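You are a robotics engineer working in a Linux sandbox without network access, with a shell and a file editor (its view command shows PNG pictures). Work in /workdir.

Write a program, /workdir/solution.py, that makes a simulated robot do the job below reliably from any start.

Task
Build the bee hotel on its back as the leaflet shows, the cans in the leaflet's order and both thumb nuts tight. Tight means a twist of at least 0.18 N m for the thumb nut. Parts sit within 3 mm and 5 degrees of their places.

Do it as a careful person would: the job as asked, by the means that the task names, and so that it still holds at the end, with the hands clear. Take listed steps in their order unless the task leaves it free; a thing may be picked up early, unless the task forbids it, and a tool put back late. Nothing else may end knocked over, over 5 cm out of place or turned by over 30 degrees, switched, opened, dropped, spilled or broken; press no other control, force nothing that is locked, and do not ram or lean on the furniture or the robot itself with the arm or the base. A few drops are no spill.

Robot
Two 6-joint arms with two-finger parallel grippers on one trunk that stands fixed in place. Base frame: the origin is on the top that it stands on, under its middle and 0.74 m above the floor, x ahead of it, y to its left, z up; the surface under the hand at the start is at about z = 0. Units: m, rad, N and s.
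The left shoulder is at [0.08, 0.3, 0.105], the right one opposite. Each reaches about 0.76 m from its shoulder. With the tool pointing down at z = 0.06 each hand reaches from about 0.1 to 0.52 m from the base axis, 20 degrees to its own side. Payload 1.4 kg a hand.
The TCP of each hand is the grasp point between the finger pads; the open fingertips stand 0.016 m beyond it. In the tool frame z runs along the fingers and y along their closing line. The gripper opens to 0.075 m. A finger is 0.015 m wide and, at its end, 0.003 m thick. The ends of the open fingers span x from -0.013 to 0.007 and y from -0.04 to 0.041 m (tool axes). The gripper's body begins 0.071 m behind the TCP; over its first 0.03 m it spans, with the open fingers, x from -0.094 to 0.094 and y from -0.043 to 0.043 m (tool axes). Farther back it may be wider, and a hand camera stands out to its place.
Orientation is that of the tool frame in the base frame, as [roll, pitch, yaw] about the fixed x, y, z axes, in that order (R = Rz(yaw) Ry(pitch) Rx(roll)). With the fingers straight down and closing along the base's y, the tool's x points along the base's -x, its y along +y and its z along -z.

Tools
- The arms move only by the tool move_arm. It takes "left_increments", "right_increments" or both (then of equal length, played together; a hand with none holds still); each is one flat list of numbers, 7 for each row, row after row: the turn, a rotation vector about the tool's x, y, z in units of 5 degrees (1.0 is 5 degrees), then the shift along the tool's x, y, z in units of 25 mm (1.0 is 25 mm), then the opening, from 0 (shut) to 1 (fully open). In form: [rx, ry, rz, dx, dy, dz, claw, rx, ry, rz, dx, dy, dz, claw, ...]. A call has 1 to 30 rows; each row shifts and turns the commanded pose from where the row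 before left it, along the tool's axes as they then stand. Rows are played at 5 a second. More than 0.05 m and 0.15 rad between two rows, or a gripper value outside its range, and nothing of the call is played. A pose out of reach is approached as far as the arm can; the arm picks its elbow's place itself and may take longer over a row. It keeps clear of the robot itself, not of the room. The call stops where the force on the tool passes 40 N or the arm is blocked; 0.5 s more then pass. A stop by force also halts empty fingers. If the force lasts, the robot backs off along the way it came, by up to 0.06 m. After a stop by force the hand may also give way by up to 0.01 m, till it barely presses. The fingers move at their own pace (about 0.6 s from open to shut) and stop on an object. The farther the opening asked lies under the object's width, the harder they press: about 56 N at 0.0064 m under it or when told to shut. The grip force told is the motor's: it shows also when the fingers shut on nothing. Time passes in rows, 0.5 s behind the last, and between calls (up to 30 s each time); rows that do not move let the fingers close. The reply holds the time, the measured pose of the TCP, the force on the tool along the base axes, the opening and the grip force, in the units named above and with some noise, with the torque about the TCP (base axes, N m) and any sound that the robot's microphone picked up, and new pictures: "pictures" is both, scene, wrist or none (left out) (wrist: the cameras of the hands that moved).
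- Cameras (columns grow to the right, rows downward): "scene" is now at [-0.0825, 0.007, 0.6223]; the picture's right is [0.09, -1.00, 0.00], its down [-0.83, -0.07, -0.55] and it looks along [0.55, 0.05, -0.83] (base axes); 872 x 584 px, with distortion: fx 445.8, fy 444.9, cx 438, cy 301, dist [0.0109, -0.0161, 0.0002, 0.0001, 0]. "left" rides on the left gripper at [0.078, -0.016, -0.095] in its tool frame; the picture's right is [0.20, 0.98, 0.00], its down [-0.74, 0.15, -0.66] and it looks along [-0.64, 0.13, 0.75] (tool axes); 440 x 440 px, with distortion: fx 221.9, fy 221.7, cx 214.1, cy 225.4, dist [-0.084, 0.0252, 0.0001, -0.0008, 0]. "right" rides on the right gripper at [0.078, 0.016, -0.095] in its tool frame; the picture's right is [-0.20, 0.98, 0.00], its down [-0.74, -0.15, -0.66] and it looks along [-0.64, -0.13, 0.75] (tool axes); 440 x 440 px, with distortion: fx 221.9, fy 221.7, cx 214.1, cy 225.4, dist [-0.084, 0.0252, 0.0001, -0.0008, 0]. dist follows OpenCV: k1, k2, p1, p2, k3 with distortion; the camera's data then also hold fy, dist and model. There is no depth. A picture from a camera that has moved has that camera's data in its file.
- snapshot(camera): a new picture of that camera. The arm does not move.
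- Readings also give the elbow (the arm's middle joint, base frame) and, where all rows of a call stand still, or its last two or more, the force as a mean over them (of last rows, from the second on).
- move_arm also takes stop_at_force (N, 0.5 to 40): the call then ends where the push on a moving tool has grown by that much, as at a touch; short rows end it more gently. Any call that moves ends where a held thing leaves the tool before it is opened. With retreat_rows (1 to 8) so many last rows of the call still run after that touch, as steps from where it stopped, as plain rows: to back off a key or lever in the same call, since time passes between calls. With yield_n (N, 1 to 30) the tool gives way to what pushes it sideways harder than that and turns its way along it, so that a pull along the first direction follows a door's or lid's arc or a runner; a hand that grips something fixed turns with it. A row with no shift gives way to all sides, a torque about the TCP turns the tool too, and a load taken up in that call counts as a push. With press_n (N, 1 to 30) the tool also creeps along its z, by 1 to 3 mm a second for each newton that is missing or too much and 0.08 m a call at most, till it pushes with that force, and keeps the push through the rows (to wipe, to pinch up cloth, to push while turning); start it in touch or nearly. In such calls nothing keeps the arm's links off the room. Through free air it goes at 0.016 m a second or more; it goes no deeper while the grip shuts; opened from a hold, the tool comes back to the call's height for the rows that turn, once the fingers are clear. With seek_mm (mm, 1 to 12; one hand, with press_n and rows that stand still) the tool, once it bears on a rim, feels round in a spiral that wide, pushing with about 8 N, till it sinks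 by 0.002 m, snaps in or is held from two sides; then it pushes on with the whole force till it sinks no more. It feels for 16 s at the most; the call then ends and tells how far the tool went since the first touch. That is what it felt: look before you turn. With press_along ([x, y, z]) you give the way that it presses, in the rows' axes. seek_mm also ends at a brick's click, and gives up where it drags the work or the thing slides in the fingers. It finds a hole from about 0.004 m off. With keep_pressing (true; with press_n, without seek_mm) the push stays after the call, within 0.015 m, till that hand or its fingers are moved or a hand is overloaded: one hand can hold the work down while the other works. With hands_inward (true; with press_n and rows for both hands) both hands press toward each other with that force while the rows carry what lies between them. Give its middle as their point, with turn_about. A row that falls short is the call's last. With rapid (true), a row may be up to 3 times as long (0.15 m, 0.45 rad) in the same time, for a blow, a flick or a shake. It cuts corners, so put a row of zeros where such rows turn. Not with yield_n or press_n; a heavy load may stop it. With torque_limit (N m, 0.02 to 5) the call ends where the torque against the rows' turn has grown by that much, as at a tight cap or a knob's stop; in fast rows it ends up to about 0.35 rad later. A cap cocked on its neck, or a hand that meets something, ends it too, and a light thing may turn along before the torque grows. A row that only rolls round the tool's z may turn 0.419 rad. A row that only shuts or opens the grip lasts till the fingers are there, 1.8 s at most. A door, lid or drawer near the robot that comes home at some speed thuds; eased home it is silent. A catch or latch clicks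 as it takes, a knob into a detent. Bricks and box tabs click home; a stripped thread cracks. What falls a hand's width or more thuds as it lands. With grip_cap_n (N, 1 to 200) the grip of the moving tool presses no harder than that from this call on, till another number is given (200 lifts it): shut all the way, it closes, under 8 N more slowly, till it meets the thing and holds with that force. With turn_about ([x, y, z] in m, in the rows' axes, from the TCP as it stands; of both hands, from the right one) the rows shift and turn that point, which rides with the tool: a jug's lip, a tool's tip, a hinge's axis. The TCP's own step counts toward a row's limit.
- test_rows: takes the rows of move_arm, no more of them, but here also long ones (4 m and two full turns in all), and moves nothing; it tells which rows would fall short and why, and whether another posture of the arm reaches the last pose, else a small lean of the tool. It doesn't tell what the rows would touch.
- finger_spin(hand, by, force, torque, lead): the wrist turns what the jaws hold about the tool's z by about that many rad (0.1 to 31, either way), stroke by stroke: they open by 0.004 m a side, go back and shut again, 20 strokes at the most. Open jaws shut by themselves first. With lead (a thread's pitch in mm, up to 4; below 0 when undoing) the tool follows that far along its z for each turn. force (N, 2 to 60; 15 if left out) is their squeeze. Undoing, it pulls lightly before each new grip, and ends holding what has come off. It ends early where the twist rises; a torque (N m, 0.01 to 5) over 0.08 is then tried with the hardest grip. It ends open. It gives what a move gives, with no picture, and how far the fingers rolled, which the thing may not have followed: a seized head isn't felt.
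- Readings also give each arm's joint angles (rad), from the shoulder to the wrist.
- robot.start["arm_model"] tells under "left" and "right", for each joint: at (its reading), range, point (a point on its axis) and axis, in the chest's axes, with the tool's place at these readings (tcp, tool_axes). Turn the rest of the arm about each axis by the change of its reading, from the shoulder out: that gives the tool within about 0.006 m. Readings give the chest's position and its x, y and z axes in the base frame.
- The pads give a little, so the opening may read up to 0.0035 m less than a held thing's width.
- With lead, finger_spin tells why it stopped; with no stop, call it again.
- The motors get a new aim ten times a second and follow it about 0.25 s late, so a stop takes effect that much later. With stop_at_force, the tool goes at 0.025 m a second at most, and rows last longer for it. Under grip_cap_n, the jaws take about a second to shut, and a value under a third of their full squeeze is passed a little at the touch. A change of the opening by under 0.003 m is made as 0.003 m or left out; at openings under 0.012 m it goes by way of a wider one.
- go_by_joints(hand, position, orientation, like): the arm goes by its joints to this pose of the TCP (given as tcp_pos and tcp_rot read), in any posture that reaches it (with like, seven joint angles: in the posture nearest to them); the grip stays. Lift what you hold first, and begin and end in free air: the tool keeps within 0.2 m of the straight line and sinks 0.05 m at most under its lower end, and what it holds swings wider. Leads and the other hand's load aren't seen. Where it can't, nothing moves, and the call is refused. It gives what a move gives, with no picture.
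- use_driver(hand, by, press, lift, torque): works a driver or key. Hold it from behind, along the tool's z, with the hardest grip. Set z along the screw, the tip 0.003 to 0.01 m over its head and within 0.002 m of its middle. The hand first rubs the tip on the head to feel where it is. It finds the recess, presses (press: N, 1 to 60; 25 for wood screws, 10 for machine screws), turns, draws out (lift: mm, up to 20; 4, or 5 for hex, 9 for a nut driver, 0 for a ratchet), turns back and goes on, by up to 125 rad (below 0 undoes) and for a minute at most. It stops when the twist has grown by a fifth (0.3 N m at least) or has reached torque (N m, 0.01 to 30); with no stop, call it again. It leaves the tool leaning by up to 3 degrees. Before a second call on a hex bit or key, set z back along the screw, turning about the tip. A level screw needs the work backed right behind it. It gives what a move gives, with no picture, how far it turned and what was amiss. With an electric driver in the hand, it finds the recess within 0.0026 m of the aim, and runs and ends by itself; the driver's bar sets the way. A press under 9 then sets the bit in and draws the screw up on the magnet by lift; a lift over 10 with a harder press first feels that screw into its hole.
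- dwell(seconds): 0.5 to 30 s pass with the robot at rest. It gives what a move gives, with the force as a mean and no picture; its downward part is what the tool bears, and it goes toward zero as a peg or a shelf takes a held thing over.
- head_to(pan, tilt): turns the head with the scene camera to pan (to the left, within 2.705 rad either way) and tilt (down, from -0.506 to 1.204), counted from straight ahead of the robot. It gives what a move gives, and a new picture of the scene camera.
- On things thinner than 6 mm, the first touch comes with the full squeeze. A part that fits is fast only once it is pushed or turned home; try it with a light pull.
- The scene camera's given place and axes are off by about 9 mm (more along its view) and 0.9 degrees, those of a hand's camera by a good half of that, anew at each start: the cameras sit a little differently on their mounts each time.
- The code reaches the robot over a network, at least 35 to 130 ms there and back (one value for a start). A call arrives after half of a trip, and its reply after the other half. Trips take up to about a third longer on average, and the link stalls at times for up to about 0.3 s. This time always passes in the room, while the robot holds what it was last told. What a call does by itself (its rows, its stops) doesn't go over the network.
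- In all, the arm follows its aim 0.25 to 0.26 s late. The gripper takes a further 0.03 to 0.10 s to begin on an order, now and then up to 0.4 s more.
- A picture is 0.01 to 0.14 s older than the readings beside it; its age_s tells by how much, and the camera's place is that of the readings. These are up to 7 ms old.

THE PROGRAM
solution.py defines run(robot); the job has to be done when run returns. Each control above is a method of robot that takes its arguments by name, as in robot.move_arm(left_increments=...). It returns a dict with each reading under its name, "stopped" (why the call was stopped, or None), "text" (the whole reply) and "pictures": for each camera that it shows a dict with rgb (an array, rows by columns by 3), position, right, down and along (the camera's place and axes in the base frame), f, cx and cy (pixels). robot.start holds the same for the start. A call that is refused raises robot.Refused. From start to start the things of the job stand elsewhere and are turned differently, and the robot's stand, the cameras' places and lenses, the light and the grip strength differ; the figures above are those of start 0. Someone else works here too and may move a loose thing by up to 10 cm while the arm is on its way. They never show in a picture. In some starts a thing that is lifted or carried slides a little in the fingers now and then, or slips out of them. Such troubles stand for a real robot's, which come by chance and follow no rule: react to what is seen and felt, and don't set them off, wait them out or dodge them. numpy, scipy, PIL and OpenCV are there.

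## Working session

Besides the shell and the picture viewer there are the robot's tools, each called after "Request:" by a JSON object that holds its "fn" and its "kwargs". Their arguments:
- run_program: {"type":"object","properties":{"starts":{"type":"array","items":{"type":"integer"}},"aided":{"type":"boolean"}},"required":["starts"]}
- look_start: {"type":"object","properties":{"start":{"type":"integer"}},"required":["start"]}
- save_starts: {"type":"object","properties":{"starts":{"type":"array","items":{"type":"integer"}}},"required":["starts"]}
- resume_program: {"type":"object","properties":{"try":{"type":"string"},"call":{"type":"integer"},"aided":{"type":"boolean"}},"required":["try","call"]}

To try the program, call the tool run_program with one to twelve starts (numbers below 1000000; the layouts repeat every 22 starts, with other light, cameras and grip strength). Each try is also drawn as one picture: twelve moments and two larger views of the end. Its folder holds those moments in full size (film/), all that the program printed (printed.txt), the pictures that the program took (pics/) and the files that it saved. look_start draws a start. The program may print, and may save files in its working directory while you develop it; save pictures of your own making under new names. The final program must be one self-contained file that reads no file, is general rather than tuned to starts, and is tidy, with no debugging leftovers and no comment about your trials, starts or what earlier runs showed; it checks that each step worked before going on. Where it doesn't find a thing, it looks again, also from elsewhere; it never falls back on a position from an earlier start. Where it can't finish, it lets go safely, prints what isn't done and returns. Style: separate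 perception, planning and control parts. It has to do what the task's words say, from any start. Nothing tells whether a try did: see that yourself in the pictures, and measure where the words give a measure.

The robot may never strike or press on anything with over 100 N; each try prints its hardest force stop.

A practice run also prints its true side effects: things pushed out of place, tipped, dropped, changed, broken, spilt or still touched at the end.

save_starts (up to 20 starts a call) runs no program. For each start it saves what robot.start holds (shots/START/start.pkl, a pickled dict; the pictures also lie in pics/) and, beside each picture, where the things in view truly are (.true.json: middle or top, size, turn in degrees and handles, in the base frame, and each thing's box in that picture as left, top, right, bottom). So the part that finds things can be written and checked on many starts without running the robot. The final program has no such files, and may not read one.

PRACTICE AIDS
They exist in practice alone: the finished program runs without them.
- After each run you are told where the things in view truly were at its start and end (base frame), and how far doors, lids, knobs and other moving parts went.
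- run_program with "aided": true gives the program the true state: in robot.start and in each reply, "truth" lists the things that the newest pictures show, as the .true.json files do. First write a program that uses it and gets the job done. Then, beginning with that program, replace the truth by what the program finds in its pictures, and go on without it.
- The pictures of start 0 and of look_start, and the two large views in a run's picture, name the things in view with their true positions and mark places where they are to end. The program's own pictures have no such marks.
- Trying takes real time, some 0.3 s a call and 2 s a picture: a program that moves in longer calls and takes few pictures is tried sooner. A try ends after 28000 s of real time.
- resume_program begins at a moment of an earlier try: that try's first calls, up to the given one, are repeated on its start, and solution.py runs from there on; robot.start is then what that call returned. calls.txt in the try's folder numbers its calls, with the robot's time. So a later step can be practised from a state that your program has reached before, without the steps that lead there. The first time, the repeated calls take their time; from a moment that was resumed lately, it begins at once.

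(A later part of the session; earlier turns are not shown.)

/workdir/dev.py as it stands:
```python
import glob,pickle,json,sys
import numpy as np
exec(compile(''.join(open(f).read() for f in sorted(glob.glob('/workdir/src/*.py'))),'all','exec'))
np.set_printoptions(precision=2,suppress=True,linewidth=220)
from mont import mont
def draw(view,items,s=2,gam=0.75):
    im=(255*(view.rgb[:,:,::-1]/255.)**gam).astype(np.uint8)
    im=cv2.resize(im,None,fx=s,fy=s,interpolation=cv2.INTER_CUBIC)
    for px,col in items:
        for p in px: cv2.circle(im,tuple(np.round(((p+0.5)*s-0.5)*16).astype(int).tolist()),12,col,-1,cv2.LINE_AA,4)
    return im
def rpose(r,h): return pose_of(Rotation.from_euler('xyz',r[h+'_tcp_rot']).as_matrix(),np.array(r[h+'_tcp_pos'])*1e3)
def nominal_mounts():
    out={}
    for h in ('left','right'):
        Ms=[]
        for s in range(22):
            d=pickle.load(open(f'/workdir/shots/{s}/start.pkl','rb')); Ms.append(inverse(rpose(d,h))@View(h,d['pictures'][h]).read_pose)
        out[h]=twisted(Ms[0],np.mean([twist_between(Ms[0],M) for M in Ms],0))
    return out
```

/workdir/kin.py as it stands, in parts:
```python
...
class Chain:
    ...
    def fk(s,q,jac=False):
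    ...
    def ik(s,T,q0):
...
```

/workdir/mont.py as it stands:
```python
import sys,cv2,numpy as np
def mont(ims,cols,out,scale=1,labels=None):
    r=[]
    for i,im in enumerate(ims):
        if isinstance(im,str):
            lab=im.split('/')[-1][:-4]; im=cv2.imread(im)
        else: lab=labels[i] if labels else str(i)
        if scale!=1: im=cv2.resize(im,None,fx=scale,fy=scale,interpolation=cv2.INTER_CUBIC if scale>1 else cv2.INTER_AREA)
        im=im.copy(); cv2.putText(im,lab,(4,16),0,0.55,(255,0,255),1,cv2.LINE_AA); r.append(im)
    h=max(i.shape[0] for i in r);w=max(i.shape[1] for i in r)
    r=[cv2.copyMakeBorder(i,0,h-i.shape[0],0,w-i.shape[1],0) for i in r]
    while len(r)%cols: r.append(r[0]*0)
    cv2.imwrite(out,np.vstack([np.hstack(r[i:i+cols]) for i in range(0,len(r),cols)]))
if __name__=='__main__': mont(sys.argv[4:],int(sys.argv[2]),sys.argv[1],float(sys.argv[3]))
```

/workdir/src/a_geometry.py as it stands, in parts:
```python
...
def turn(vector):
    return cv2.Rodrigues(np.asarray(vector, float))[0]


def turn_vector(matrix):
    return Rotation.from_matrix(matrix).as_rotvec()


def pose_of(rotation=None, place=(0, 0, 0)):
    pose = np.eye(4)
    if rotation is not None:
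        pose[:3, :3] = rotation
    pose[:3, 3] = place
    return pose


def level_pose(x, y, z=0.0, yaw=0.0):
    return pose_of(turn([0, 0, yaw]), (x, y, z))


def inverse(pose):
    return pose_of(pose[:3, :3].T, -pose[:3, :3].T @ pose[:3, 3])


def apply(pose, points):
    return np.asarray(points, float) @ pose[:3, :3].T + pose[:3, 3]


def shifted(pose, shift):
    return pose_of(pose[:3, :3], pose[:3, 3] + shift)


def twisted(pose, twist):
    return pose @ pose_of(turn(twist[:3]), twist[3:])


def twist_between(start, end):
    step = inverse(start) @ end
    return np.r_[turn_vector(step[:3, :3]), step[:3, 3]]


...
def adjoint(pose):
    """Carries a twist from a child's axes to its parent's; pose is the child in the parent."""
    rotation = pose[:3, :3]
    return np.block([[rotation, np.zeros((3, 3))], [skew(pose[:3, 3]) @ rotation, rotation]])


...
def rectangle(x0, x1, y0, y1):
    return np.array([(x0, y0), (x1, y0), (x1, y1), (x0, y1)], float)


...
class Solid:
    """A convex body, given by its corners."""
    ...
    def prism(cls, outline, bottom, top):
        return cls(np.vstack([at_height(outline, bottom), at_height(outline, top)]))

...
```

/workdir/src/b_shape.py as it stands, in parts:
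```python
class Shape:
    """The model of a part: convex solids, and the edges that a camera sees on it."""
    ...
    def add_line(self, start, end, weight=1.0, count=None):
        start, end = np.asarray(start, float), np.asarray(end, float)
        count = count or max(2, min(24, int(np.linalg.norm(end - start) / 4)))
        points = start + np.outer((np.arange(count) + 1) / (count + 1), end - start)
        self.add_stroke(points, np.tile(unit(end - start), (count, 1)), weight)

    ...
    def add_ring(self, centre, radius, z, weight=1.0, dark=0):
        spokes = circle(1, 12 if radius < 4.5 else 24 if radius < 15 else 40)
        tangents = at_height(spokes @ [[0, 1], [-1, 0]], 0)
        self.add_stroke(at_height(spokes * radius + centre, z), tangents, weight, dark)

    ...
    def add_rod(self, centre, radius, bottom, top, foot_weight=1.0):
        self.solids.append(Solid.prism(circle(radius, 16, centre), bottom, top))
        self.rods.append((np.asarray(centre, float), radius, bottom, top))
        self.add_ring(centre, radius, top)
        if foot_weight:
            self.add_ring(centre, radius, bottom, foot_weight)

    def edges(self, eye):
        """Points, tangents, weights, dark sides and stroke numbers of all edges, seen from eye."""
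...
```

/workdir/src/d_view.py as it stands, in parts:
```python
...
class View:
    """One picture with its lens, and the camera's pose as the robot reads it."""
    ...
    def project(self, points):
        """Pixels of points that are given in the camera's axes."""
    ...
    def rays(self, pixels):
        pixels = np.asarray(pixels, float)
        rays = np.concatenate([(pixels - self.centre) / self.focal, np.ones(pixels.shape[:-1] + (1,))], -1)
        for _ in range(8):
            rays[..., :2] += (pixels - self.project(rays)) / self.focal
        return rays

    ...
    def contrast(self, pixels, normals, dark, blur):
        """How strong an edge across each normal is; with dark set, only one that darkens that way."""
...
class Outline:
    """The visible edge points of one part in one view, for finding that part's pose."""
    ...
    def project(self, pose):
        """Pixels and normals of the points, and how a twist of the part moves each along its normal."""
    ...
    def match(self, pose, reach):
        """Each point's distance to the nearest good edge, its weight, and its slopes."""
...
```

```bash
cd /workdir; cat > ba.py <<'EOF'
from dev import *
def bundle(groups,D,build,reaches,prior,dprior=None,verbose=True,fixed=(),blockers=lambda g,v,pose:[]):
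    """groups: dicts with pose (part in camera), pose0, views [(view,arg)]; build(D,arg)->Shape; prior: sigma of twist (6) or callable giving info"""
    keys=[k for k in D if k not in fixed]; D=dict(D); D0=dict(D)
    for reach in reaches:
        S=np.zeros((len(keys),)*2); g_=np.zeros(len(keys)); back=[]; cache={}; allr=[]
        for g in groups:
            Js=[];Jd=[];rs=[];ws=[];ts=[]
            for v,arg in g['views']:
                if arg not in cache: cache[arg]=(build(D,arg),[build({**D,k:D[k]+0.01},arg) for k in keys])
                sh,pert=cache[arg]
                o=Outline(v,sh,g['pose'],blockers(g,v,g['pose']))
                if len(o.points)<5: continue
                off,tr,J=o.match(g['pose'],reach); eye=inverse(g['pose'])[:3,3]
                cols=[]
                for p in pert:
                    P=p.edges(eye)[0]
                    cols.append(((P[o.kept]-o.points)/0.01*J[:,3:]).sum(1) if len(P)==len(sh.edges(eye)[0]) else np.zeros(len(off)))
                Js.append(J);Jd.append(np.array(cols).reshape(len(keys),len(off)).T);rs.append(off);ts.append(tr);ws.append(tr*o.weights)
            if not Js: back.append(None); g['score']=0; g['n']=0; continue
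            J=np.vstack(Js);Jd=np.vstack(Jd);r=np.concatenate(rs);w0=np.concatenate(ws);tr=np.concatenate(ts)
            Pi=prior(g) if callable(prior) else np.diag(1/np.array(prior)**2); e=twist_between(g['pose'],g['pose0']); d=np.zeros(6)
            for it in range(4):
                w=w0/(1+((r-J@d)/(0.4*reach))**2)**2/0.5**2
                A=J.T@(w[:,None]*J)+Pi; d=np.linalg.solve(A,J.T@(w*r)+Pi@e)
            g['score']=float((tr*np.exp(-0.5*((r-J@d)/0.6)**2)).mean()); g['n']=len(r); g['cov']=np.linalg.inv(A)
            use=g.get('use',1)*(g['score']>g.get('min',0))
            B=J.T@(w[:,None]*Jd); Ai=np.linalg.inv(A)
            S+=use*(Jd.T@(w[:,None]*Jd)-B.T@Ai@B); g_+=use*(Jd.T@(w*r)-B.T@d); back.append((d,Ai@B*use))
        dp=np.array([1/(dprior or {}).get(k,5.)**2 for k in keys])
        dd=np.linalg.solve(S+np.diag(dp),g_+dp*np.array([D0[k]-D[k] for k in keys])) if keys else np.zeros(0)
        for k,x in zip(keys,dd): D[k]+=x
        for g,b in zip(groups,back):
            if b: g['pose']=twisted(g['pose'],b[0]-b[1]@dd)
    if verbose and keys: print('score',np.round(np.mean([g['score'] for g in groups]),3),' '.join('%s=%.2f(%.2f)'%(k,D[k],s) for k,s in zip(keys,np.sqrt(np.diag(np.linalg.inv(S+np.diag(dp)))))))
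    return D
def search(view,o,pose,R,blur=1.5,top=3):
    px,n,J=o.project(pose); k=max(1,len(px)//120); px=px[::k];n=n[::k];dk=o.dark[::k]
    st=np.arange(-R,R+.1,1.5); sh=np.stack(np.meshgrid(st,st),-1)
    c=view.contrast(px+sh[:,:,None],n,dk,blur); sc=(c/(c+0.08)).mean(-1)
    pk=np.argwhere(sc==ndimage.maximum_filter(sc,5)); pk=pk[np.argsort(-sc[tuple(pk.T)])][:top]
    return [(sh[tuple(p)],sc[tuple(p)]) for p in pk],n,J[::k]
EOF
cat > an5.py <<'EOF'
from ba import *
M=pickle.load(open('tmp/mounts.pkl','rb'))
D=dict(xt=3,xf=-6,ut=2.8,xe=-52,x1=6,u1=5,z1=-12,x2=9,u2=20,z2=-55,x3=11,u3=18,z3=-64,X1=6,U1=5,Z1=-12,X2=9,U2=20,Z2=-55,X3=11,U3=19,Z3=-64,xg=9,zg=-56,xh=-30,zh=-60)
def build(d,arg):
    h,w=arg; sh=Shape(); m=1 if h=='left' else -1
    for side,K in ((-m,[(d['x1'],d['u1'],d['z1']),(d['x2'],d['u2'],d['z2']),(d['x3'],d['u3'],d['z3'])]),(m,[(d['X1'],d['U1'],d['Z1']),(d['X2'],d['U2'],d['Z2']),(d['X3'],d['U3'],d['Z3'])])):
        P=lambda x,u,z:np.array([x,side*(w/2+u),z])
        line=[(d['xt'],d['ut'],16)]+K
        for a,b in zip(line,line[1:]): sh.add_line(P(*a),P(*b),count=12)
        if w>50 or (side==m and w>10):
            sh.add_line(P(d['xf'],0,14),P(d['xe'],0,-44),count=20)
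        if w>50: sh.add_line(P(d['xt'],d['ut']/2-.5,16),P(d['xt'],d['ut']/2+.5,16),count=2,weight=2)
    return sh
if __name__=='__main__':
  # first guess of the kinks: on the rays of the hand-picked pixels
  d0=pickle.load(open('shots/0/start.pkl','rb')); v=View('left',d0['pictures']['left'])
  C=shifted(M['left'],[5.2,.6,-2.2])
  for names,uv,x in ((('x1','u1','z1'),(131,223),6),(('x2','u2','z2'),(54,288),9),(('x3','u3','z3'),(44,306),10),(('X1','U1','Z1'),(293,248),6),(('X2','U2','Z2'),(340,304),9),(('X3','U3','Z3'),(354,335),10)):
    r=C[:3,:3]@v.rays(np.array(uv,float)); p=C[:3,3]+r*(x-C[0,3])/r[0]
    for n,a in zip(names,(p[0],abs(p[1])-37.5,p[2])): D[n]=a
  groups=[]
  for s in (0,1,10):
    L=pickle.load(open(f'runs/005_start{s}/log.pkl','rb'))
    for h in M:
        rs=[r for r in L[2:21:2] if r['hand']==h]+[r for r in L[30:] if r['hand']==h][:2]
        groups.append(dict(h=h,s=s,views=[(View(h,r['pictures'][h]),(h,round(r[h+'_gripper_width']*1e3))) for r in rs]))
    del L
  for s in range(2,22):
    d0=pickle.load(open(f'shots/{s}/start.pkl','rb'))
    for h in M: groups.append(dict(h=h,s=s,views=[(View(h,d0['pictures'][h]),(h,75))]))
  pr=[.006]*3+[5,5,5]
  for g in groups:
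    g['pose0']=inverse(M[g['h']]); best=None
    v,arg=[x for x in g['views'] if x[1][1]==75][0]; sh=build(D,arg)
    o=Outline(v,sh,g['pose0'],[])
    G=np.stack(np.meshgrid(*[np.arange(-14,14.1,1.5)]*3),-1).reshape(-1,3)
    _,n,_=o.project(g['pose0'])
    px=v.project(apply(g['pose0'],o.points[::2]+G[:,None])); c=v.contrast(px,n[::2],0,2.0); sc=(c/(c+.15)).mean(1)
    g['pose']=twisted(g['pose0'],np.r_[0,0,0,G[sc.argmax()]])
  def prior(g):
    A=adjoint(M[g['h']]); return np.linalg.inv(A@np.diag(np.array(pr)**2)@A.T)
  bundle(groups,D,build,[4,3],prior,fixed=D)
  D=bundle(groups,D,build,[4,4,3,3,2,2,1.5,1.5,1,1],prior,dprior={k:20 for k in D})
  T=np.array([np.r_[twist_between(M[g['h']],inverse(g['pose']))[:3]/DEG,inverse(g['pose'])[:3,3]-M[g['h']][:3,3],g['score']] for g in groups])
  print(T[:10],T.mean(0),T.std(0),np.abs(T).max(0),np.sort(T[:,-1])[:6])
  g=groups[0]; ims=[draw(v,[(Outline(v,build(D,a),g['pose'],[]).project(g['pose'])[0],(0,255,0))])[340:] for g in groups[:2] for v,a in g['views'][1:5:2]+g['views'][4:5]]
  mont(ims,2,'tmp/a.png')
  pickle.dump((D,{(g['s'],g['h']):inverse(g['pose']) for g in groups}),open('tmp/fingers.pkl','wb'))
EOF
time python3 an5.py
```

```text
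score 0.819 xt=7.59(0.75) xf=-8.27(0.75) ut=2.41(0.05) xe=-48.40(0.75) x1=7.66(0.75) u1=6.91(0.08) z1=-11.05(0.27) x2=8.16(0.74) u2=23.70(0.08) z2=-53.27(0.19) x3=8.44(1.13) u3=23.38(0.85) z3=-63.77(19.96) X1=7.91(0.76) U1=7.08(0.15) Z1=-10.59(0.34) X2=8.07(0.75) U2=22.32(0.16) Z2=-46.77(0.20) X3=8.22(0.75) U3=22.36(0.34) Z3=-63.31(20.00) xg=9.00(20.00) zg=-56.00(20.00) xh=-30.00(20.00) zh=-60.00(20.00)
[[ 0.5   0.15 -0.01  8.9  -1.63 -2.65  0.68]
 [-0.19  0.39  0.41 -3.69 -3.71  6.87  0.7 ]
 [-0.23  0.37  0.05 -6.58  1.31  1.    0.69]
 [ 0.01  0.64  0.23  0.15 -1.25 -1.73  0.71]
 [ 0.18 -0.01 -0.49  2.17 -2.11  5.19  0.7 ]
 [-0.01  0.45  0.4   0.86  4.69  6.52  0.66]
 [ 0.09 -0.33 -0.34 -0.27  0.29 -1.27  0.86]
 [ 0.53  0.47  0.64 -1.52  1.16  7.38  0.86]
 [ 0.47 -0.23 -0.28  6.63  0.73 10.04  0.83]
 [-0.24  0.41  0.51 -0.15  3.47 -2.26  0.81]] [ 0.09  0.11  0.02 -0.01 -0.39  3.39  0.82] [0.3  0.29 0.43 3.94 2.87 5.04 0.06] [ 0.75  0.64  0.88  8.9   6.31 15.11  0.9 ] [0.66 0.68 0.69 0.7  0.7  0.71]
real	0m7.691s
user	0m6.735s
sys	0m1.238s
```

View /workdir/tmp/a.png

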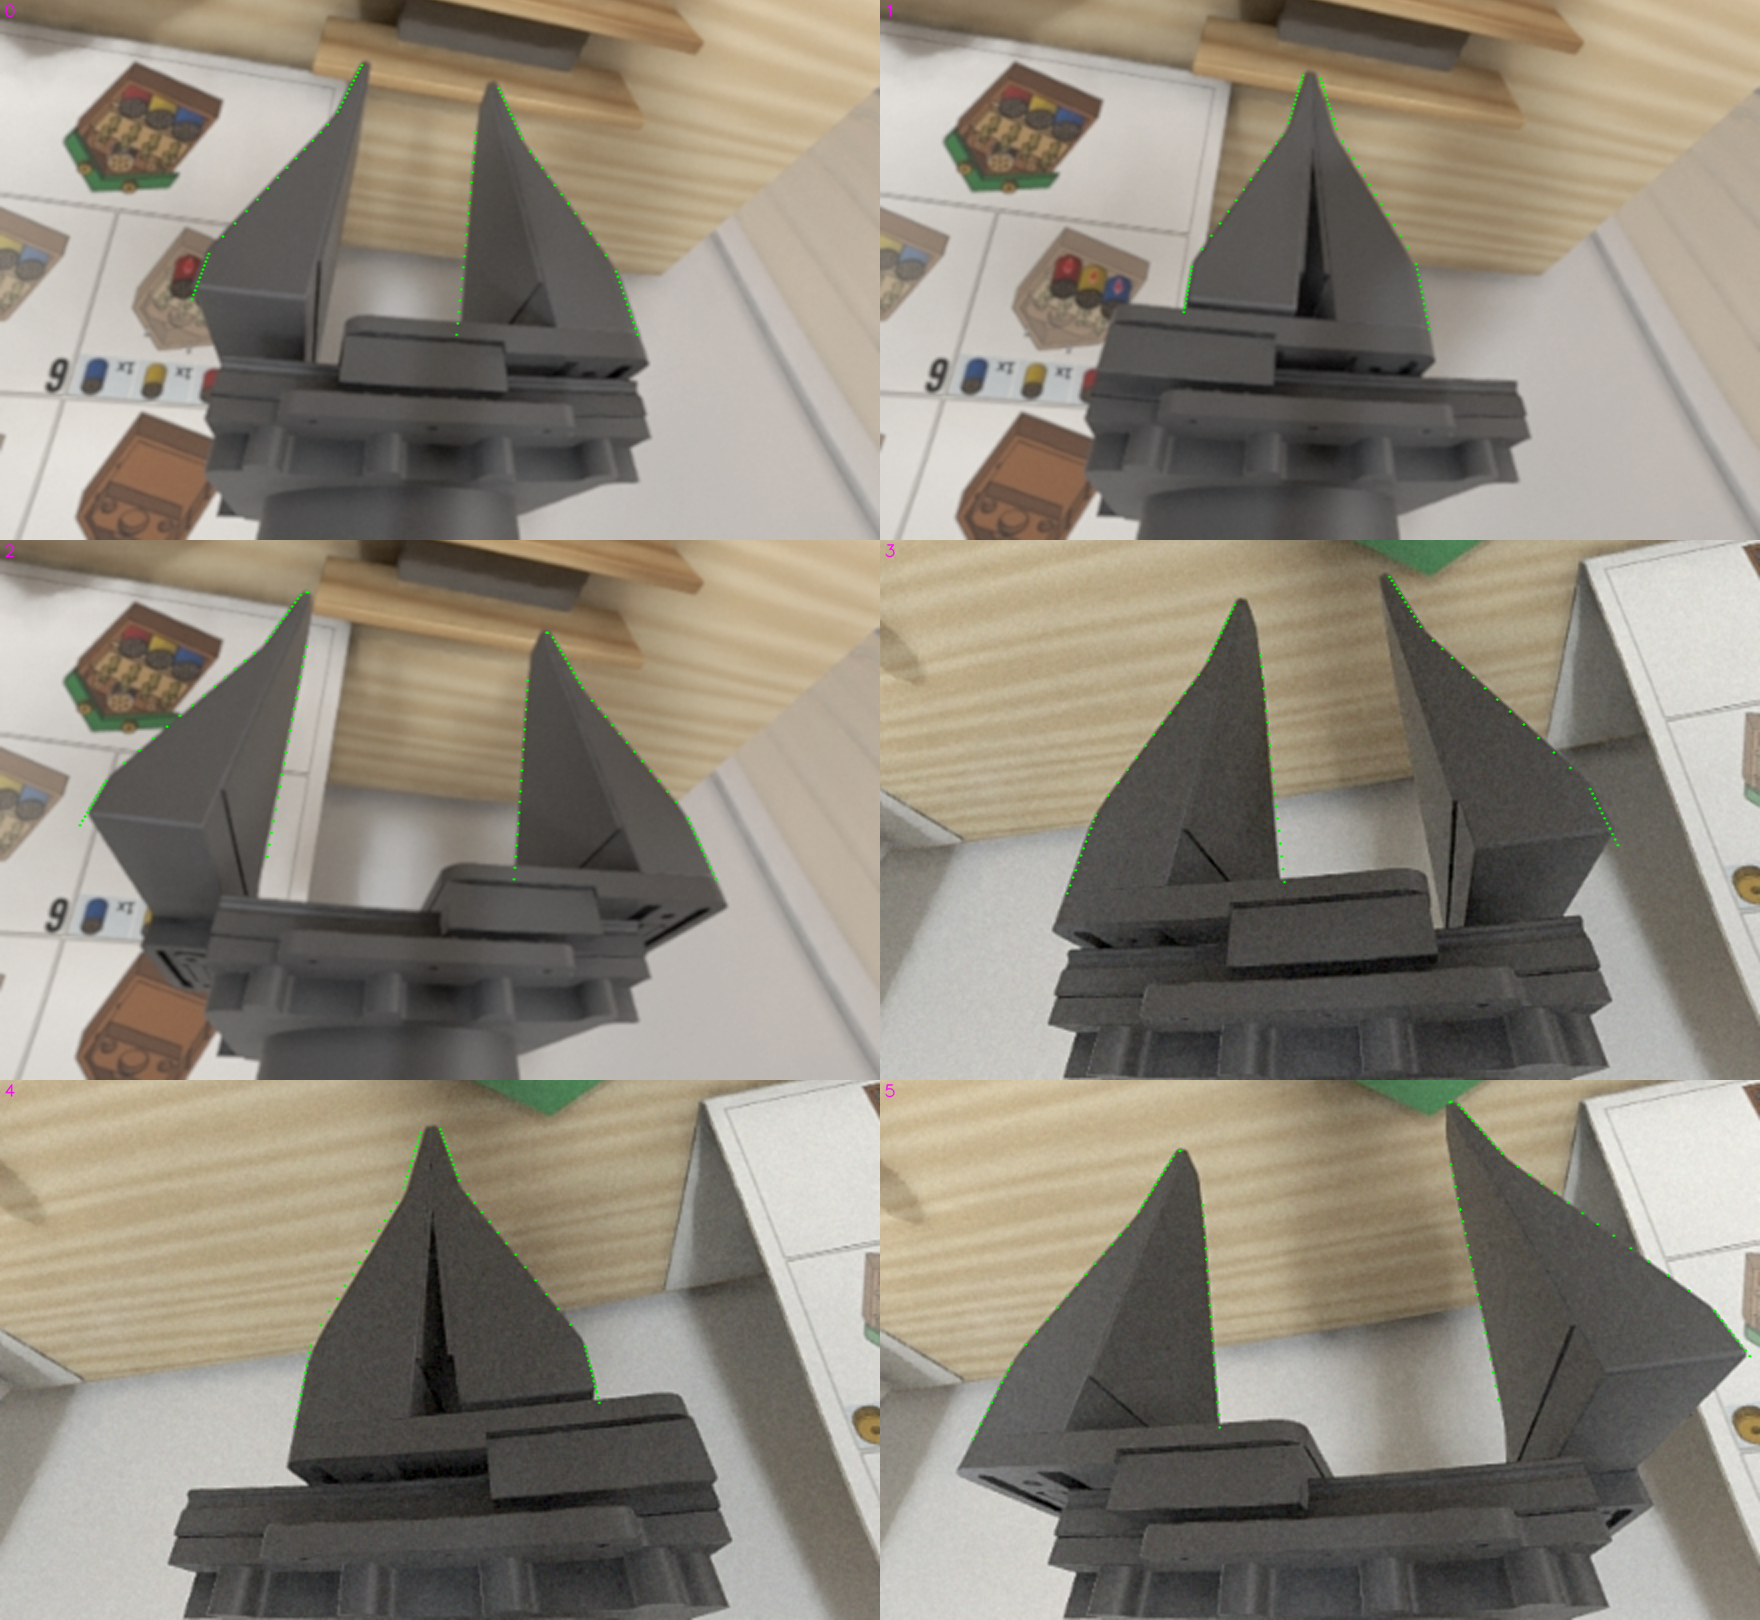

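```bash
cd /workdir; cat > models_dev.py <<'EOF'
from ba import *
M=pickle.load(open('/workdir/tmp/mounts.pkl','rb'))
def finger_solids(w):
    out=[]
    for s in (-1,1):
        P=lambda L:[(x,s*(w/2+u),z) for x,u,z in L]
        out.append(Solid(P([(7.6,0,16),(-8,0,16),(7.6,2.5,16),(-8,2.5,16),(7.6,0,-11),(7.6,7,-11),(-26,0,-11),(-26,7,-11)])))
        out.append(Solid(P([(7.6,0,-11),(7.6,7,-11),(-26,0,-11),(-26,7,-11),(8,0,-75),(8,24,-50),(8,24,-75),(-55,0,-50),(-55,24,-50),(-60,0,-75),(-60,24,-75)])))
    out.append(Solid.prism(rectangle(-94,12,-62,62),-200,-62))
    return out
FD=dict(H=57,X0=-126.5,W=97,Xs=59.2,X1=127,Wi=85,Xi=-114.6,Xsi=52.9,Xai=112.2,s1=-54.5,s2=12,sw=4.3,Ws=90,Hb=42,Xh=35.4,Yh=54.6,rh=11.5,XH=47,rH=24,Xst=89.1,Yst=45.2,rs=3,Hs=77,Hf=10,Xb=17,Yb=70.6,Xc=76)
def frame(d,arg=None):
    globals().update({'_'+k:v for k,v in d.items()}); sh=Shape()
    outer=np.array([(_X0,-_W),(_Xs,-_W),(_X1,0),(_Xs,_W),(_X0,_W)]); inner=np.array([(_Xi,-_Wi),(_Xsi,-_Wi),(_Xai,0),(_Xsi,_Wi),(_Xi,_Wi)])
    for i in range(5):
        j=(i+1)%5; sh.solids.append(Solid.prism([outer[i],outer[j],inner[j],inner[i]],0,_H))
        sh.add_line((*outer[i],_H),(*outer[j],_H),count=20); sh.add_line((*outer[i],0),(*outer[j],0),.5,count=20); sh.add_line((*outer[i],0),(*outer[i],_H),count=8)
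        if i in(1,2,4): sh.add_line((*inner[i],_H),(*inner[j],_H),count=20)
        sh.add_line((*inner[i],_Hf),(*inner[j],_Hf),0.05,count=10)
    for s in (-1,1):
        xs=[_Xi,_s1-_sw,_s1+_sw,_s2-_sw,_s2+_sw,_Xsi]
        for k in (0,2,4): sh.add_line((xs[k],s*_Wi,_H),(xs[k+1],s*_Wi,_H),count=10)
        for k in (1,3):
            sh.add_line((xs[k],s*_Ws,_H),(xs[k+1],s*_Ws,_H),count=3)
            for x in xs[k:k+2]:
                sh.add_line((x,s*_Wi,_H),(x,s*_Ws,_H),count=2); sh.add_line((x,s*_Wi,_Hf),(x,s*_Wi,_H),count=6)
        sh.add_ring((_Xh,s*_Yh),_rh,_Hb); sh.add_rod((_Xst,s*_Yst),_rs,_H,_Hs,0)
        sh.add_line((_Xb,s*_Yb,_Hb),(55,s*_Yb,_Hb),count=6)
    sh.add_ring((_XH,0),_rH,_Hb); sh.add_line((_Xb,-_Yb,_Hb),(_Xb,_Yb,_Hb),.3,count=16); sh.add_line((_Xc,-45,_Hb),(_Xc,45,_Hb),count=12)
    sh.solids.append(Solid.prism(rectangle(_Xb,_Xc,-_Yb,_Yb),0,_Hb))
    return sh
EOF
cat > an6.py <<'EOF'
from models_dev import *
_,MT=pickle.load(open('tmp/fingers.pkl','rb')); FS=finger_solids(75)
def blockers(g,v,pose): return [(s,inverse(MT[g['s'],g['h']]),2.5) for s in FS]
sh=frame(FD); groups=[]
for s in (0,1,10):
    L=pickle.load(open(f'runs/005_start{s}/log.pkl','rb')); t=L[0]['truth'][0]; F=level_pose(t['centre'][0]*1e3,t['centre'][1]*1e3,0,(t['yaw']+90)*DEG)
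    for r in L[21:]:
        h=r['hand']; v=View(h,r['pictures'][h]); C=v.read_pose@inverse(M[h])@MT[s,h]
        g=dict(s=s,h=h,F=F,views=[(v,0)],pose0=inverse(C)@F,r={k:x for k,x in r.items() if k!='pictures'},start={k:x for k,x in L[0].items() if k!='pictures'})
        o=Outline(v,sh,g['pose0'],blockers(g,v,0))
        if len(o.points)<170: continue
        A=adjoint(inverse(F)@C@inverse(M[h])); g['Pi']=np.linalg.inv(A@np.diag(np.array([.06]*3+[10]*3)**2)@A.T)
        best=None
        for roll in (-.06,0,.06):
            p0=pose_of(turn([0,0,roll]))@g['pose0']
            cands,n,J=search(v,o,p0,24,top=2)
            for shf,sc in cands:
                d=np.linalg.solve(J.T@J+g['Pi'],J.T@(n@shf)); gg=dict(g,pose=twisted(p0,d))
                bundle([gg],FD,lambda *a:sh,[5,4,3,2,1.5,1],lambda g:g['Pi'],fixed=FD,blockers=blockers)
                if best is None or gg['score']>best['score']: best=gg
        v.gradients={}; groups.append(best)
    del L
print(np.round(sorted(g['score'] for g in groups),2))
for g in groups: g['min']=0.35
D=bundle(groups,FD,frame,[2,1.5,1.5,1,1],lambda g:g['Pi'],fixed=['X0','W'],blockers=blockers)
print(np.round(sorted(g['score'] for g in groups),2))
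sh=frame(D); gs=sorted(groups,key=lambda g:g['score']); gs=[gs[i] for i in (2,len(gs)//5,len(gs)//2,-3)]
mont([draw(g['views'][0][0],[(Outline(g['views'][0][0],sh,g['pose'],blockers(g,0,0)).project(g['pose'])[0],(0,255,0))])[:660] for g in gs],2,'tmp/a.png',labels=['%.2f'%g['score'] for g in gs])
for g in groups: g['views'][0][0].gradients={}; g['views'][0][0].image=None
pickle.dump((D,[{k:(x if k!='views' else x[0][0].__dict__) for k,x in g.items()} for g in groups]),open('tmp/frameviews.pkl','wb'))
EOF
time python3 an6.py
```

```text
[0.31 0.32 0.33 0.34 0.34 0.37 0.37 0.38 0.46 0.46 0.46 0.47 0.53 0.54 0.55 0.57 0.57 0.57 0.57 0.57 0.58 0.59 0.6  0.6  0.6  0.6  0.6  0.6  0.6  0.6  0.6  0.6  0.61 0.61 0.61 0.61 0.61 0.62 0.62 0.62 0.62 0.62 0.62
 0.62 0.62 0.62 0.62 0.62 0.62 0.63 0.63 0.63 0.63 0.63 0.63 0.63 0.63 0.63 0.63 0.63 0.63 0.64 0.64 0.64 0.64 0.64 0.64 0.64 0.64 0.64 0.64 0.64 0.64 0.65 0.65 0.65 0.65 0.65 0.65 0.65 0.65 0.65 0.65 0.65 0.66 0.66
 0.66 0.66 0.66 0.66 0.66 0.66 0.66 0.66 0.66 0.66 0.66 0.66 0.66 0.66 0.66 0.66 0.66 0.66 0.66 0.66 0.67 0.67 0.67 0.67 0.67 0.67 0.67 0.67 0.67 0.67 0.67 0.67 0.67 0.67 0.67 0.68 0.68 0.68 0.68 0.68 0.68 0.68 0.68
 0.68 0.68 0.68 0.68 0.68 0.68 0.68 0.68 0.68 0.68 0.68 0.68 0.69 0.69 0.69 0.69 0.69 0.69 0.69 0.69 0.69 0.69 0.69 0.69 0.69 0.69 0.69 0.69 0.69 0.69 0.69 0.69 0.69 0.69 0.69 0.69 0.69 0.7  0.7  0.7  0.7  0.7  0.7
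 0.7  0.7  0.7  0.7  0.7  0.7  0.7  0.7  0.7  0.7  0.7  0.7  0.7  0.7  0.7  0.7  0.7  0.71 0.71 0.71 0.71 0.71 0.71 0.71 0.71 0.71 0.71 0.71 0.71 0.71 0.71 0.71 0.71 0.71 0.71 0.71 0.71 0.71 0.72 0.72 0.72 0.72 0.72
 0.72 0.72 0.72 0.72 0.72 0.72 0.72 0.72 0.72 0.72 0.72 0.72 0.73 0.73 0.73 0.73 0.73 0.73 0.73 0.73 0.73 0.73 0.73 0.73 0.73 0.73 0.74 0.74 0.74 0.74 0.74 0.74 0.74 0.74 0.74 0.74 0.74 0.74 0.74 0.74 0.74 0.75 0.75
 0.75 0.75 0.75 0.75 0.75 0.75 0.75 0.75 0.76 0.76 0.76 0.76 0.76 0.76 0.76 0.76 0.77 0.77 0.77 0.77 0.77 0.78 0.79 0.81]
score 0.779 H=54.41(0.05) Xs=58.15(0.03) X1=125.98(0.04) Wi=84.80(0.01) Xi=-114.81(0.01) Xsi=51.71(0.03) Xai=111.51(0.04) s1=-54.80(0.01) s2=11.15(0.02) sw=4.34(0.01) Ws=89.75(0.01) Hb=41.09(0.06) Xh=33.85(0.02) Yh=53.90(0.01) rh=10.94(0.01) XH=45.74(0.02) rH=23.65(0.01) Xst=87.25(0.03) Yst=44.98(0.01) rs=3.05(0.01) Hs=75.19(0.06) Hf=9.40(0.14) Xb=16.51(0.03) Yb=70.25(0.02) Xc=74.02(0.03)
[0.31 0.31 0.32 0.34 0.34 0.36 0.38 0.4  0.51 0.54 0.62 0.68 0.68 0.68 0.69 0.69 0.69 0.7  0.7  0.7  0.7  0.71 0.71 0.71 0.72 0.72 0.72 0.72 0.72 0.73 0.73 0.73 0.73 0.73 0.74 0.74 0.74 0.74 0.74 0.74 0.74 0.74 0.74
 0.74 0.75 0.75 0.75 0.75 0.75 0.75 0.75 0.75 0.75 0.75 0.75 0.75 0.76 0.76 0.76 0.76 0.76 0.76 0.76 0.76 0.76 0.76 0.76 0.76 0.76 0.76 0.76 0.77 0.77 0.77 0.77 0.77 0.77 0.77 0.77 0.77 0.77 0.77 0.77 0.77 0.77 0.77
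 0.77 0.77 0.77 0.77 0.78 0.78 0.78 0.78 0.78 0.78 0.78 0.78 0.78 0.78 0.78 0.78 0.78 0.78 0.78 0.78 0.78 0.79 0.79 0.79 0.79 0.79 0.79 0.79 0.79 0.79 0.79 0.79 0.79 0.79 0.79 0.79 0.79 0.79 0.79 0.8  0.8  0.8  0.8
 0.8  0.8  0.8  0.8  0.8  0.8  0.8  0.8  0.8  0.8  0.8  0.8  0.8  0.8  0.8  0.8  0.8  0.8  0.8  0.81 0.81 0.81 0.81 0.81 0.81 0.81 0.81 0.81 0.81 0.81 0.81 0.81 0.81 0.81 0.81 0.81 0.81 0.81 0.81 0.81 0.81 0.81 0.81
 0.81 0.81 0.81 0.81 0.81 0.81 0.81 0.81 0.81 0.81 0.81 0.81 0.81 0.81 0.81 0.81 0.81 0.81 0.81 0.81 0.81 0.81 0.82 0.82 0.82 0.82 0.82 0.82 0.82 0.82 0.82 0.82 0.82 0.82 0.82 0.82 0.82 0.82 0.82 0.82 0.82 0.82 0.82
 0.82 0.82 0.82 0.82 0.82 0.82 0.82 0.82 0.82 0.82 0.82 0.83 0.83 0.83 0.83 0.83 0.83 0.83 0.83 0.83 0.83 0.83 0.83 0.83 0.83 0.83 0.83 0.83 0.83 0.84 0.84 0.84 0.84 0.84 0.84 0.84 0.84 0.84 0.84 0.84 0.84 0.84 0.84
 0.84 0.85 0.85 0.85 0.85 0.85 0.85 0.85 0.85 0.85 0.85 0.85 0.85 0.85 0.86 0.86 0.86 0.86 0.86 0.86 0.86 0.87 0.87 0.88]
real	1m43.355s
user	1m36.507s
sys	0m5.731s
```

View /workdir/tmp/a.png

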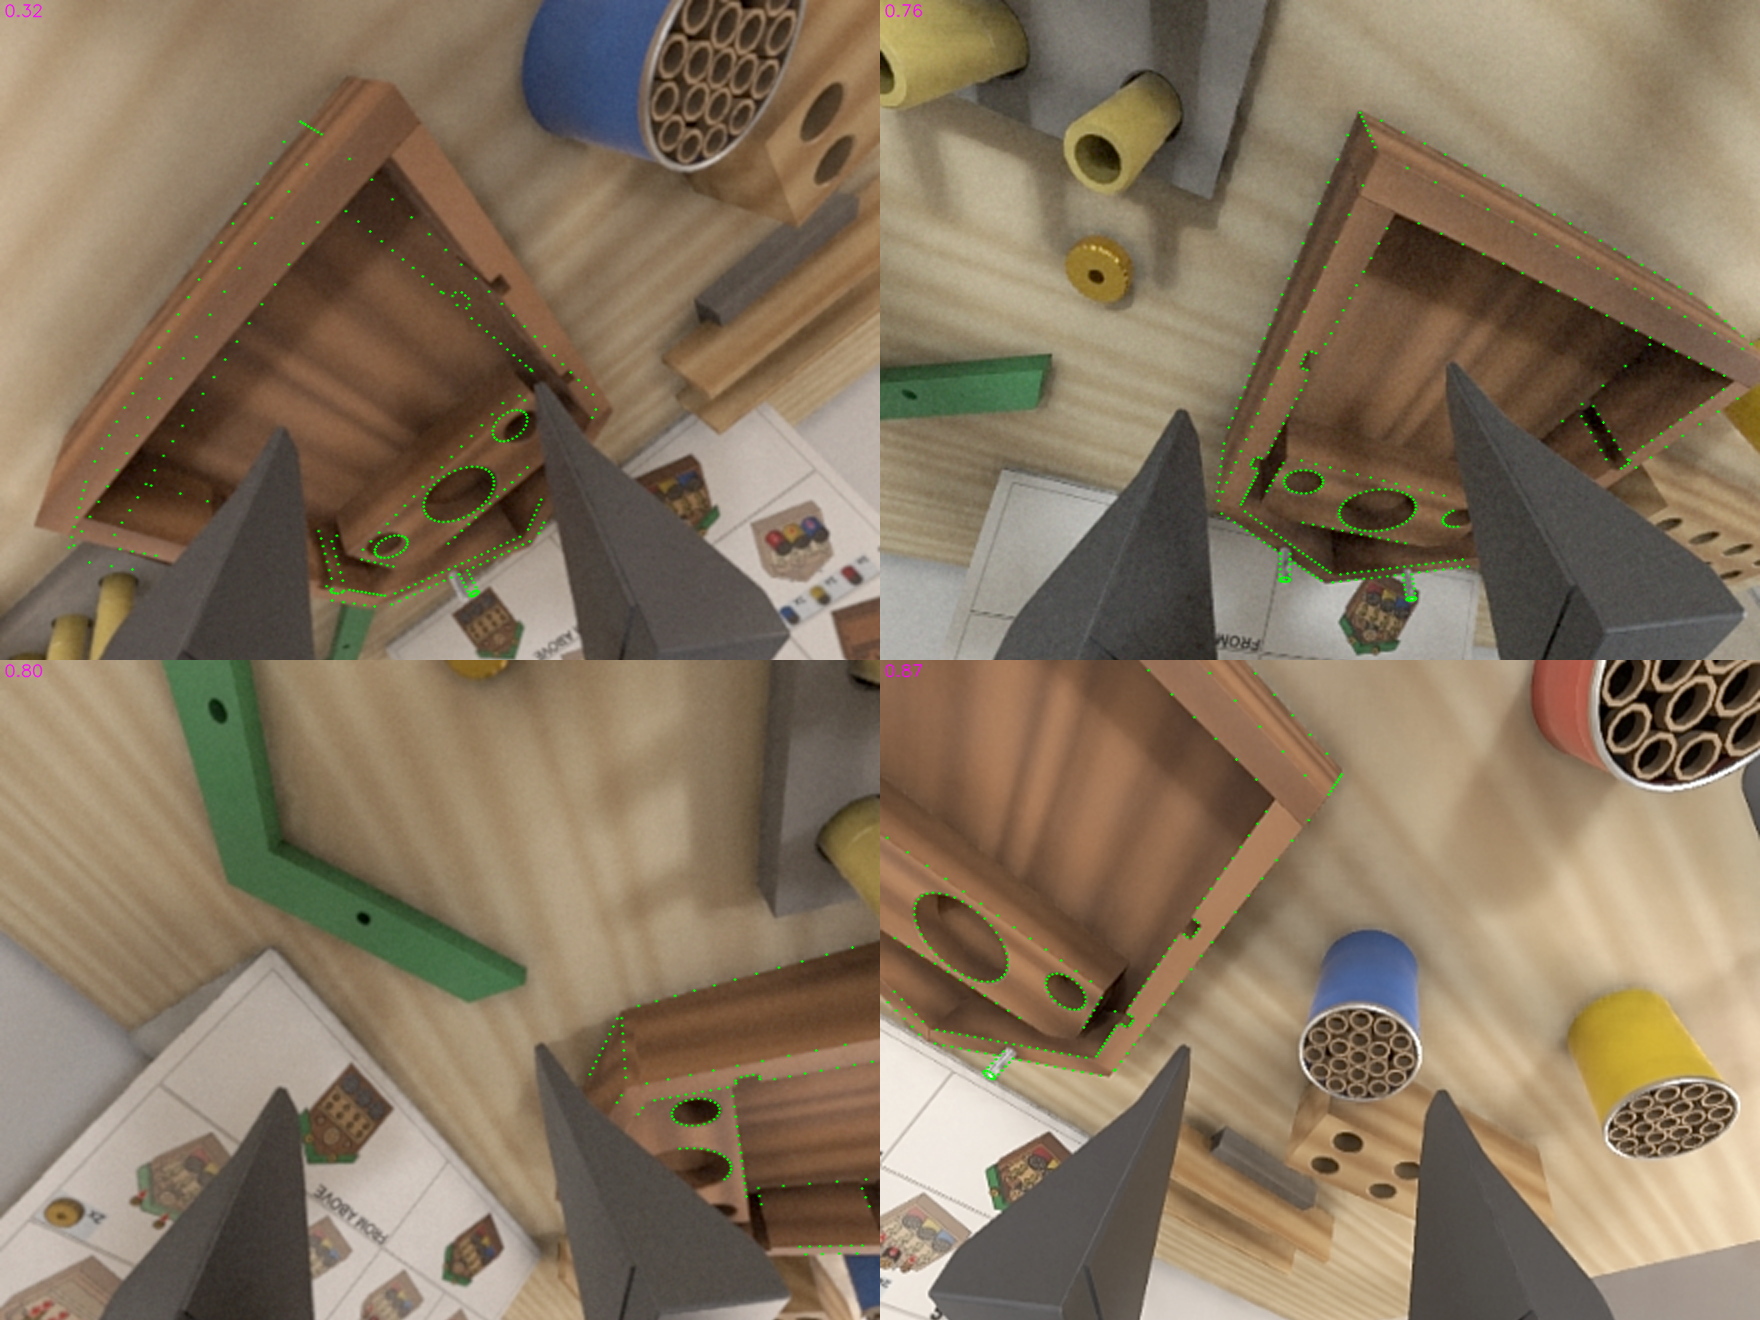

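```bash
cd /workdir; cat > an7.py <<'EOF'
from models_dev import *
import kin
from scipy.optimize import least_squares
D,G=pickle.load(open('tmp/frameviews.pkl','rb')); _,MT=pickle.load(open('tmp/fingers.pkl','rb'))
G=[g for g in G if g['score']>0.68 and g['n']>150]
def mm(T): T=T.copy(); T[:3,3]*=1e3; return T
def m_(T): T=T.copy(); T[:3,3]/=1e3; return T
out={}
for s in (0,1,10):
  for h in M:
    gs=[g for g in G if g['s']==s and g['h']==h]; ch=kin.Chain(gs[0]['start'],h)
    rows=[]
    for g in gs:
        Tr=g['views']['read_pose']@inverse(M[h]); q,_=ch.ik(m_(Tr),np.array(g['r'][h+'_joint angles'])[kin.J])
        T,Jm,P=ch.fk(q,True); g['q']=q
        g['T']=g['F']@inverse(g['pose'])@inverse(MT[s,h])
        e=np.r_[(g['T'][:3,3]-Tr[:3,3]),turn_vector(g['T'][:3,:3]@Tr[:3,:3].T)/DEG]
        dq=np.linalg.solve(Jm,np.r_[e[:3]/1e3,e[3:]*DEG])/DEG
        # gravity torque from point masses
        ms=[(1,1.3,(P[1]+P[2])/2),(2,1.0,(P[2]+P[3])/2),(3,.45,P[4]),(4,.4,P[5]),(5,.7,T[:3,3]+T[:3,:3]@[-.03,0,-.09])]
        tau=np.array([sum(np.cross(c-P[j],[0,0,-9.81*m])@Jm[3:,j] for k,m,c in ms if k>=j) for j in range(6)])
        g['tau']=tau; g['dir']=np.sign(g['r']['qc']-g['r']['qprev']); g['dq']=dq
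        rows.append(np.r_[e,dq])
    rows=np.array(rows); print(s,h,len(gs),'mean',rows.mean(0),'\n         std',rows.std(0))
    out[s,h]=gs
    if s==0 and h=='left':
        for g in gs[:22]: print(g['q'],g['tau'],g['dir'].astype(int),g['dq'])
pickle.dump({k:[{a:g[a] for a in ('q','tau','dir','dq','T','pose','cov','F','start','r')} for g in gs] for k,gs in out.items()},open('tmp/kin.pkl','wb'))
EOF
python3 an7.py
```

```text
0 left 48 mean [-1.48 -2.2   2.14  0.73 -2.65  2.43  1.81 -1.56  1.24 -1.44  2.96  3.75] 
         std [1.81 1.27 1.19 0.56 0.28 0.26 0.51 0.48 0.64 0.56 0.49 0.45]
[ 0.62 -0.01  1.87  0.95  1.61  0.9 ] [ 0.    5.66  5.75  0.69  0.05 -0.02] [ 1  1  1 -1  1  1] [ 1.55 -1.45  0.87 -0.84  3.13  3.39]
[0.69 0.1  1.73 1.09 1.52 0.74] [ 0.    6.37  5.56  0.49  0.09 -0.02] [ 1  1 -1  1 -1 -1] [ 1.54 -1.32  1.02 -1.3   3.32  3.61]
[ 0.39 -0.17  1.85  1.35  1.5   0.28] [ 0.    3.89  5.31  0.28  0.07 -0.01] [-1 -1  1  1 -1 -1] [ 2.04 -1.9   0.82 -1.11  2.89  3.98]
[0.83 0.14 1.4  1.49 1.58 0.52] [ 0.    6.33  5.18  0.29  0.04 -0.  ] [ 1  1 -1  1  1  1] [ 2.09 -0.78  0.49 -1.12  3.21  4.19]
[0.96 0.17 1.66 1.16 1.76 0.49] [ 0.    6.8   5.42  0.35 -0.08  0.01] [ 1  1  1 -1  1 -1] [ 1.94 -0.56  0.56 -0.96  3.32  4.01]
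[0.51 0.05 1.61 1.35 1.62 0.95] [ 0.    5.81  5.37  0.35  0.04 -0.01] [-1 -1 -1  1 -1  1] [ 1.81 -1.46  0.92 -1.03  2.85  3.53]
[ 0.96 -0.05  1.92  1.01  1.73 -1.22] [ 0.    5.26  5.67  0.61 -0.19  0.03] [ 1 -1  1 -1  1 -1] [ 2.26 -1.06  1.18 -1.41  3.15  4.06]
[0.58 0.02 1.61 1.41 1.6  0.49] [ 0.    5.43  5.25  0.26  0.02 -0.  ] [-1  1 -1  1 -1  1] [ 2.11 -1.37  0.72 -1.09  2.99  3.92]
[ 0.61  0.05  1.54  1.2   1.38 -0.48] [ 0.    6.04  5.65  0.7   0.08 -0.  ] [ 1  1 -1 -1 -1 -1] [ 1.83 -2.1   1.83 -2.04  3.52  3.87]
[0.91 0.12 1.66 1.18 1.54 1.46] [ 0.    6.55  5.56  0.49  0.11 -0.02] [ 1  1  1 -1  1  1] [ 1.75 -0.54  0.41 -0.89  3.35  3.77]
[ 0.91 -0.06  1.88  1.21  1.74 -0.21] [ 0.    4.81  5.35  0.28 -0.13  0.02] [-1 -1  1  1  1 -1] [ 2.55 -0.82  0.59 -1.07  3.01  4.63]
[ 0.52  0.41  1.17  1.42  1.54 -1.35] [ 0.    8.61  5.34  0.4  -0.07  0.01] [-1  1 -1  1 -1 -1] [ 1.24 -2.04  2.43 -2.3   2.08  3.28]
[ 0.68  0.13  1.73  0.9   1.57 -1.12] [ 0.    6.93  5.85  0.78 -0.08  0.03] [ 1 -1  1 -1  1  1] [ 1.42 -1.71  1.85 -1.93  2.74  3.28]
[ 0.55  0.12  1.66  1.38  1.49 -1.28] [ 0.    6.15  5.19  0.11 -0.04 -0.  ] [-1 -1 -1  1 -1 -1] [ 1.84 -1.8   1.44 -1.86  2.4   3.92]
[ 0.72 -0.01  1.67  1.49  1.63  1.27] [0.   5.05 5.15 0.14 0.05 0.  ] [ 1 -1  1  1  1  1] [ 1.99 -0.73  0.22 -0.72  2.66  4.23]
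[0.45 0.36 1.38 1.28 1.57 0.45] [ 0.    8.3   5.37  0.31  0.04 -0.  ] [-1  1 -1 -1 -1 -1] [ 1.43 -1.72  1.65 -1.69  2.85  3.34]
[ 0.8   0.14  1.61  1.14  1.61 -1.37] [ 0.    6.82  5.66  0.59 -0.12  0.02] [ 1 -1  1 -1  1 -1] [ 1.7  -1.28  1.38 -1.64  2.73  3.67]
[ 0.6   0.26  1.49  1.39  1.6  -1.14] [ 0.    7.35  5.2   0.13 -0.11  0.  ] [-1  1 -1  1 -1  1] [ 1.63 -1.63  1.52 -1.87  2.26  3.49]
[0.55 0.3  1.35 1.4  1.52 1.25] [ 0.    7.76  5.31  0.3   0.13 -0.01] [-1  1 -1  1 -1  1] [ 1.63 -1.08  0.77 -1.01  3.02  3.43]
[0.82 0.35 1.38 1.11 1.66 0.03] [ 0.    8.47  5.65  0.6  -0.06  0.01] [ 1  1  1 -1  1 -1] [ 1.7  -1.11  1.41 -1.67  3.51  3.61]
[ 0.53 -0.42  2.2   1.04  1.41  0.35] [ 0.    2.36  5.71  0.64  0.13 -0.02] [-1 -1  1 -1 -1  1] [ 2.61 -2.17  0.75 -0.83  3.65  4.34]
[0.56 0.1  1.63 1.25 1.46 0.95] [ 0.    6.29  5.45  0.39  0.15 -0.02] [ 1  1 -1  1  1  1] [ 1.37 -1.37  0.87 -1.13  3.    3.42]
0 right 42 mean [-4.68  1.54 -1.51  0.58 -0.24 -1.33  0.7  -1.01  1.77 -1.33  0.31  2.02] 
         std [1.95 1.23 1.77 0.35 0.27 0.29 0.28 0.39 0.84 0.55 0.28 0.34]
1 left 50 mean [-1.87  3.05  1.97 -0.5   1.23  2.87 -0.66 -0.14 -0.37  1.15 -0.64  2.45] 
         std [2.56 2.33 1.42 0.39 0.3  0.26 0.47 0.36 0.52 0.34 0.25 0.52]
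1 right 45 mean [ 1.83 -3.34 -1.54 -2.67 -0.25  0.98  0.41  1.35 -1.59  1.85  1.99 -1.12] 
         std [1.17 1.34 1.64 0.28 0.51 0.24 0.26 0.41 0.8  0.56 0.2  0.24]
10 left 45 mean [ 0.06  2.82 -1.01  1.11  0.23  2.07  0.02  0.44 -0.44  0.95  1.07  1.92] 
         std [1.87 1.39 1.28 0.41 0.32 0.15 0.26 0.26 0.41 0.31 0.3  0.21]
10 right 38 mean [ 4.63 -7.7  -2.29 -2.78  1.02  4.29 -0.94  2.08 -2.08  2.8   0.23 -5.42] 
         std [2.31 2.92 2.12 0.88 0.67 0.18 0.45 0.53 1.2  0.78 0.36 0.46]
```

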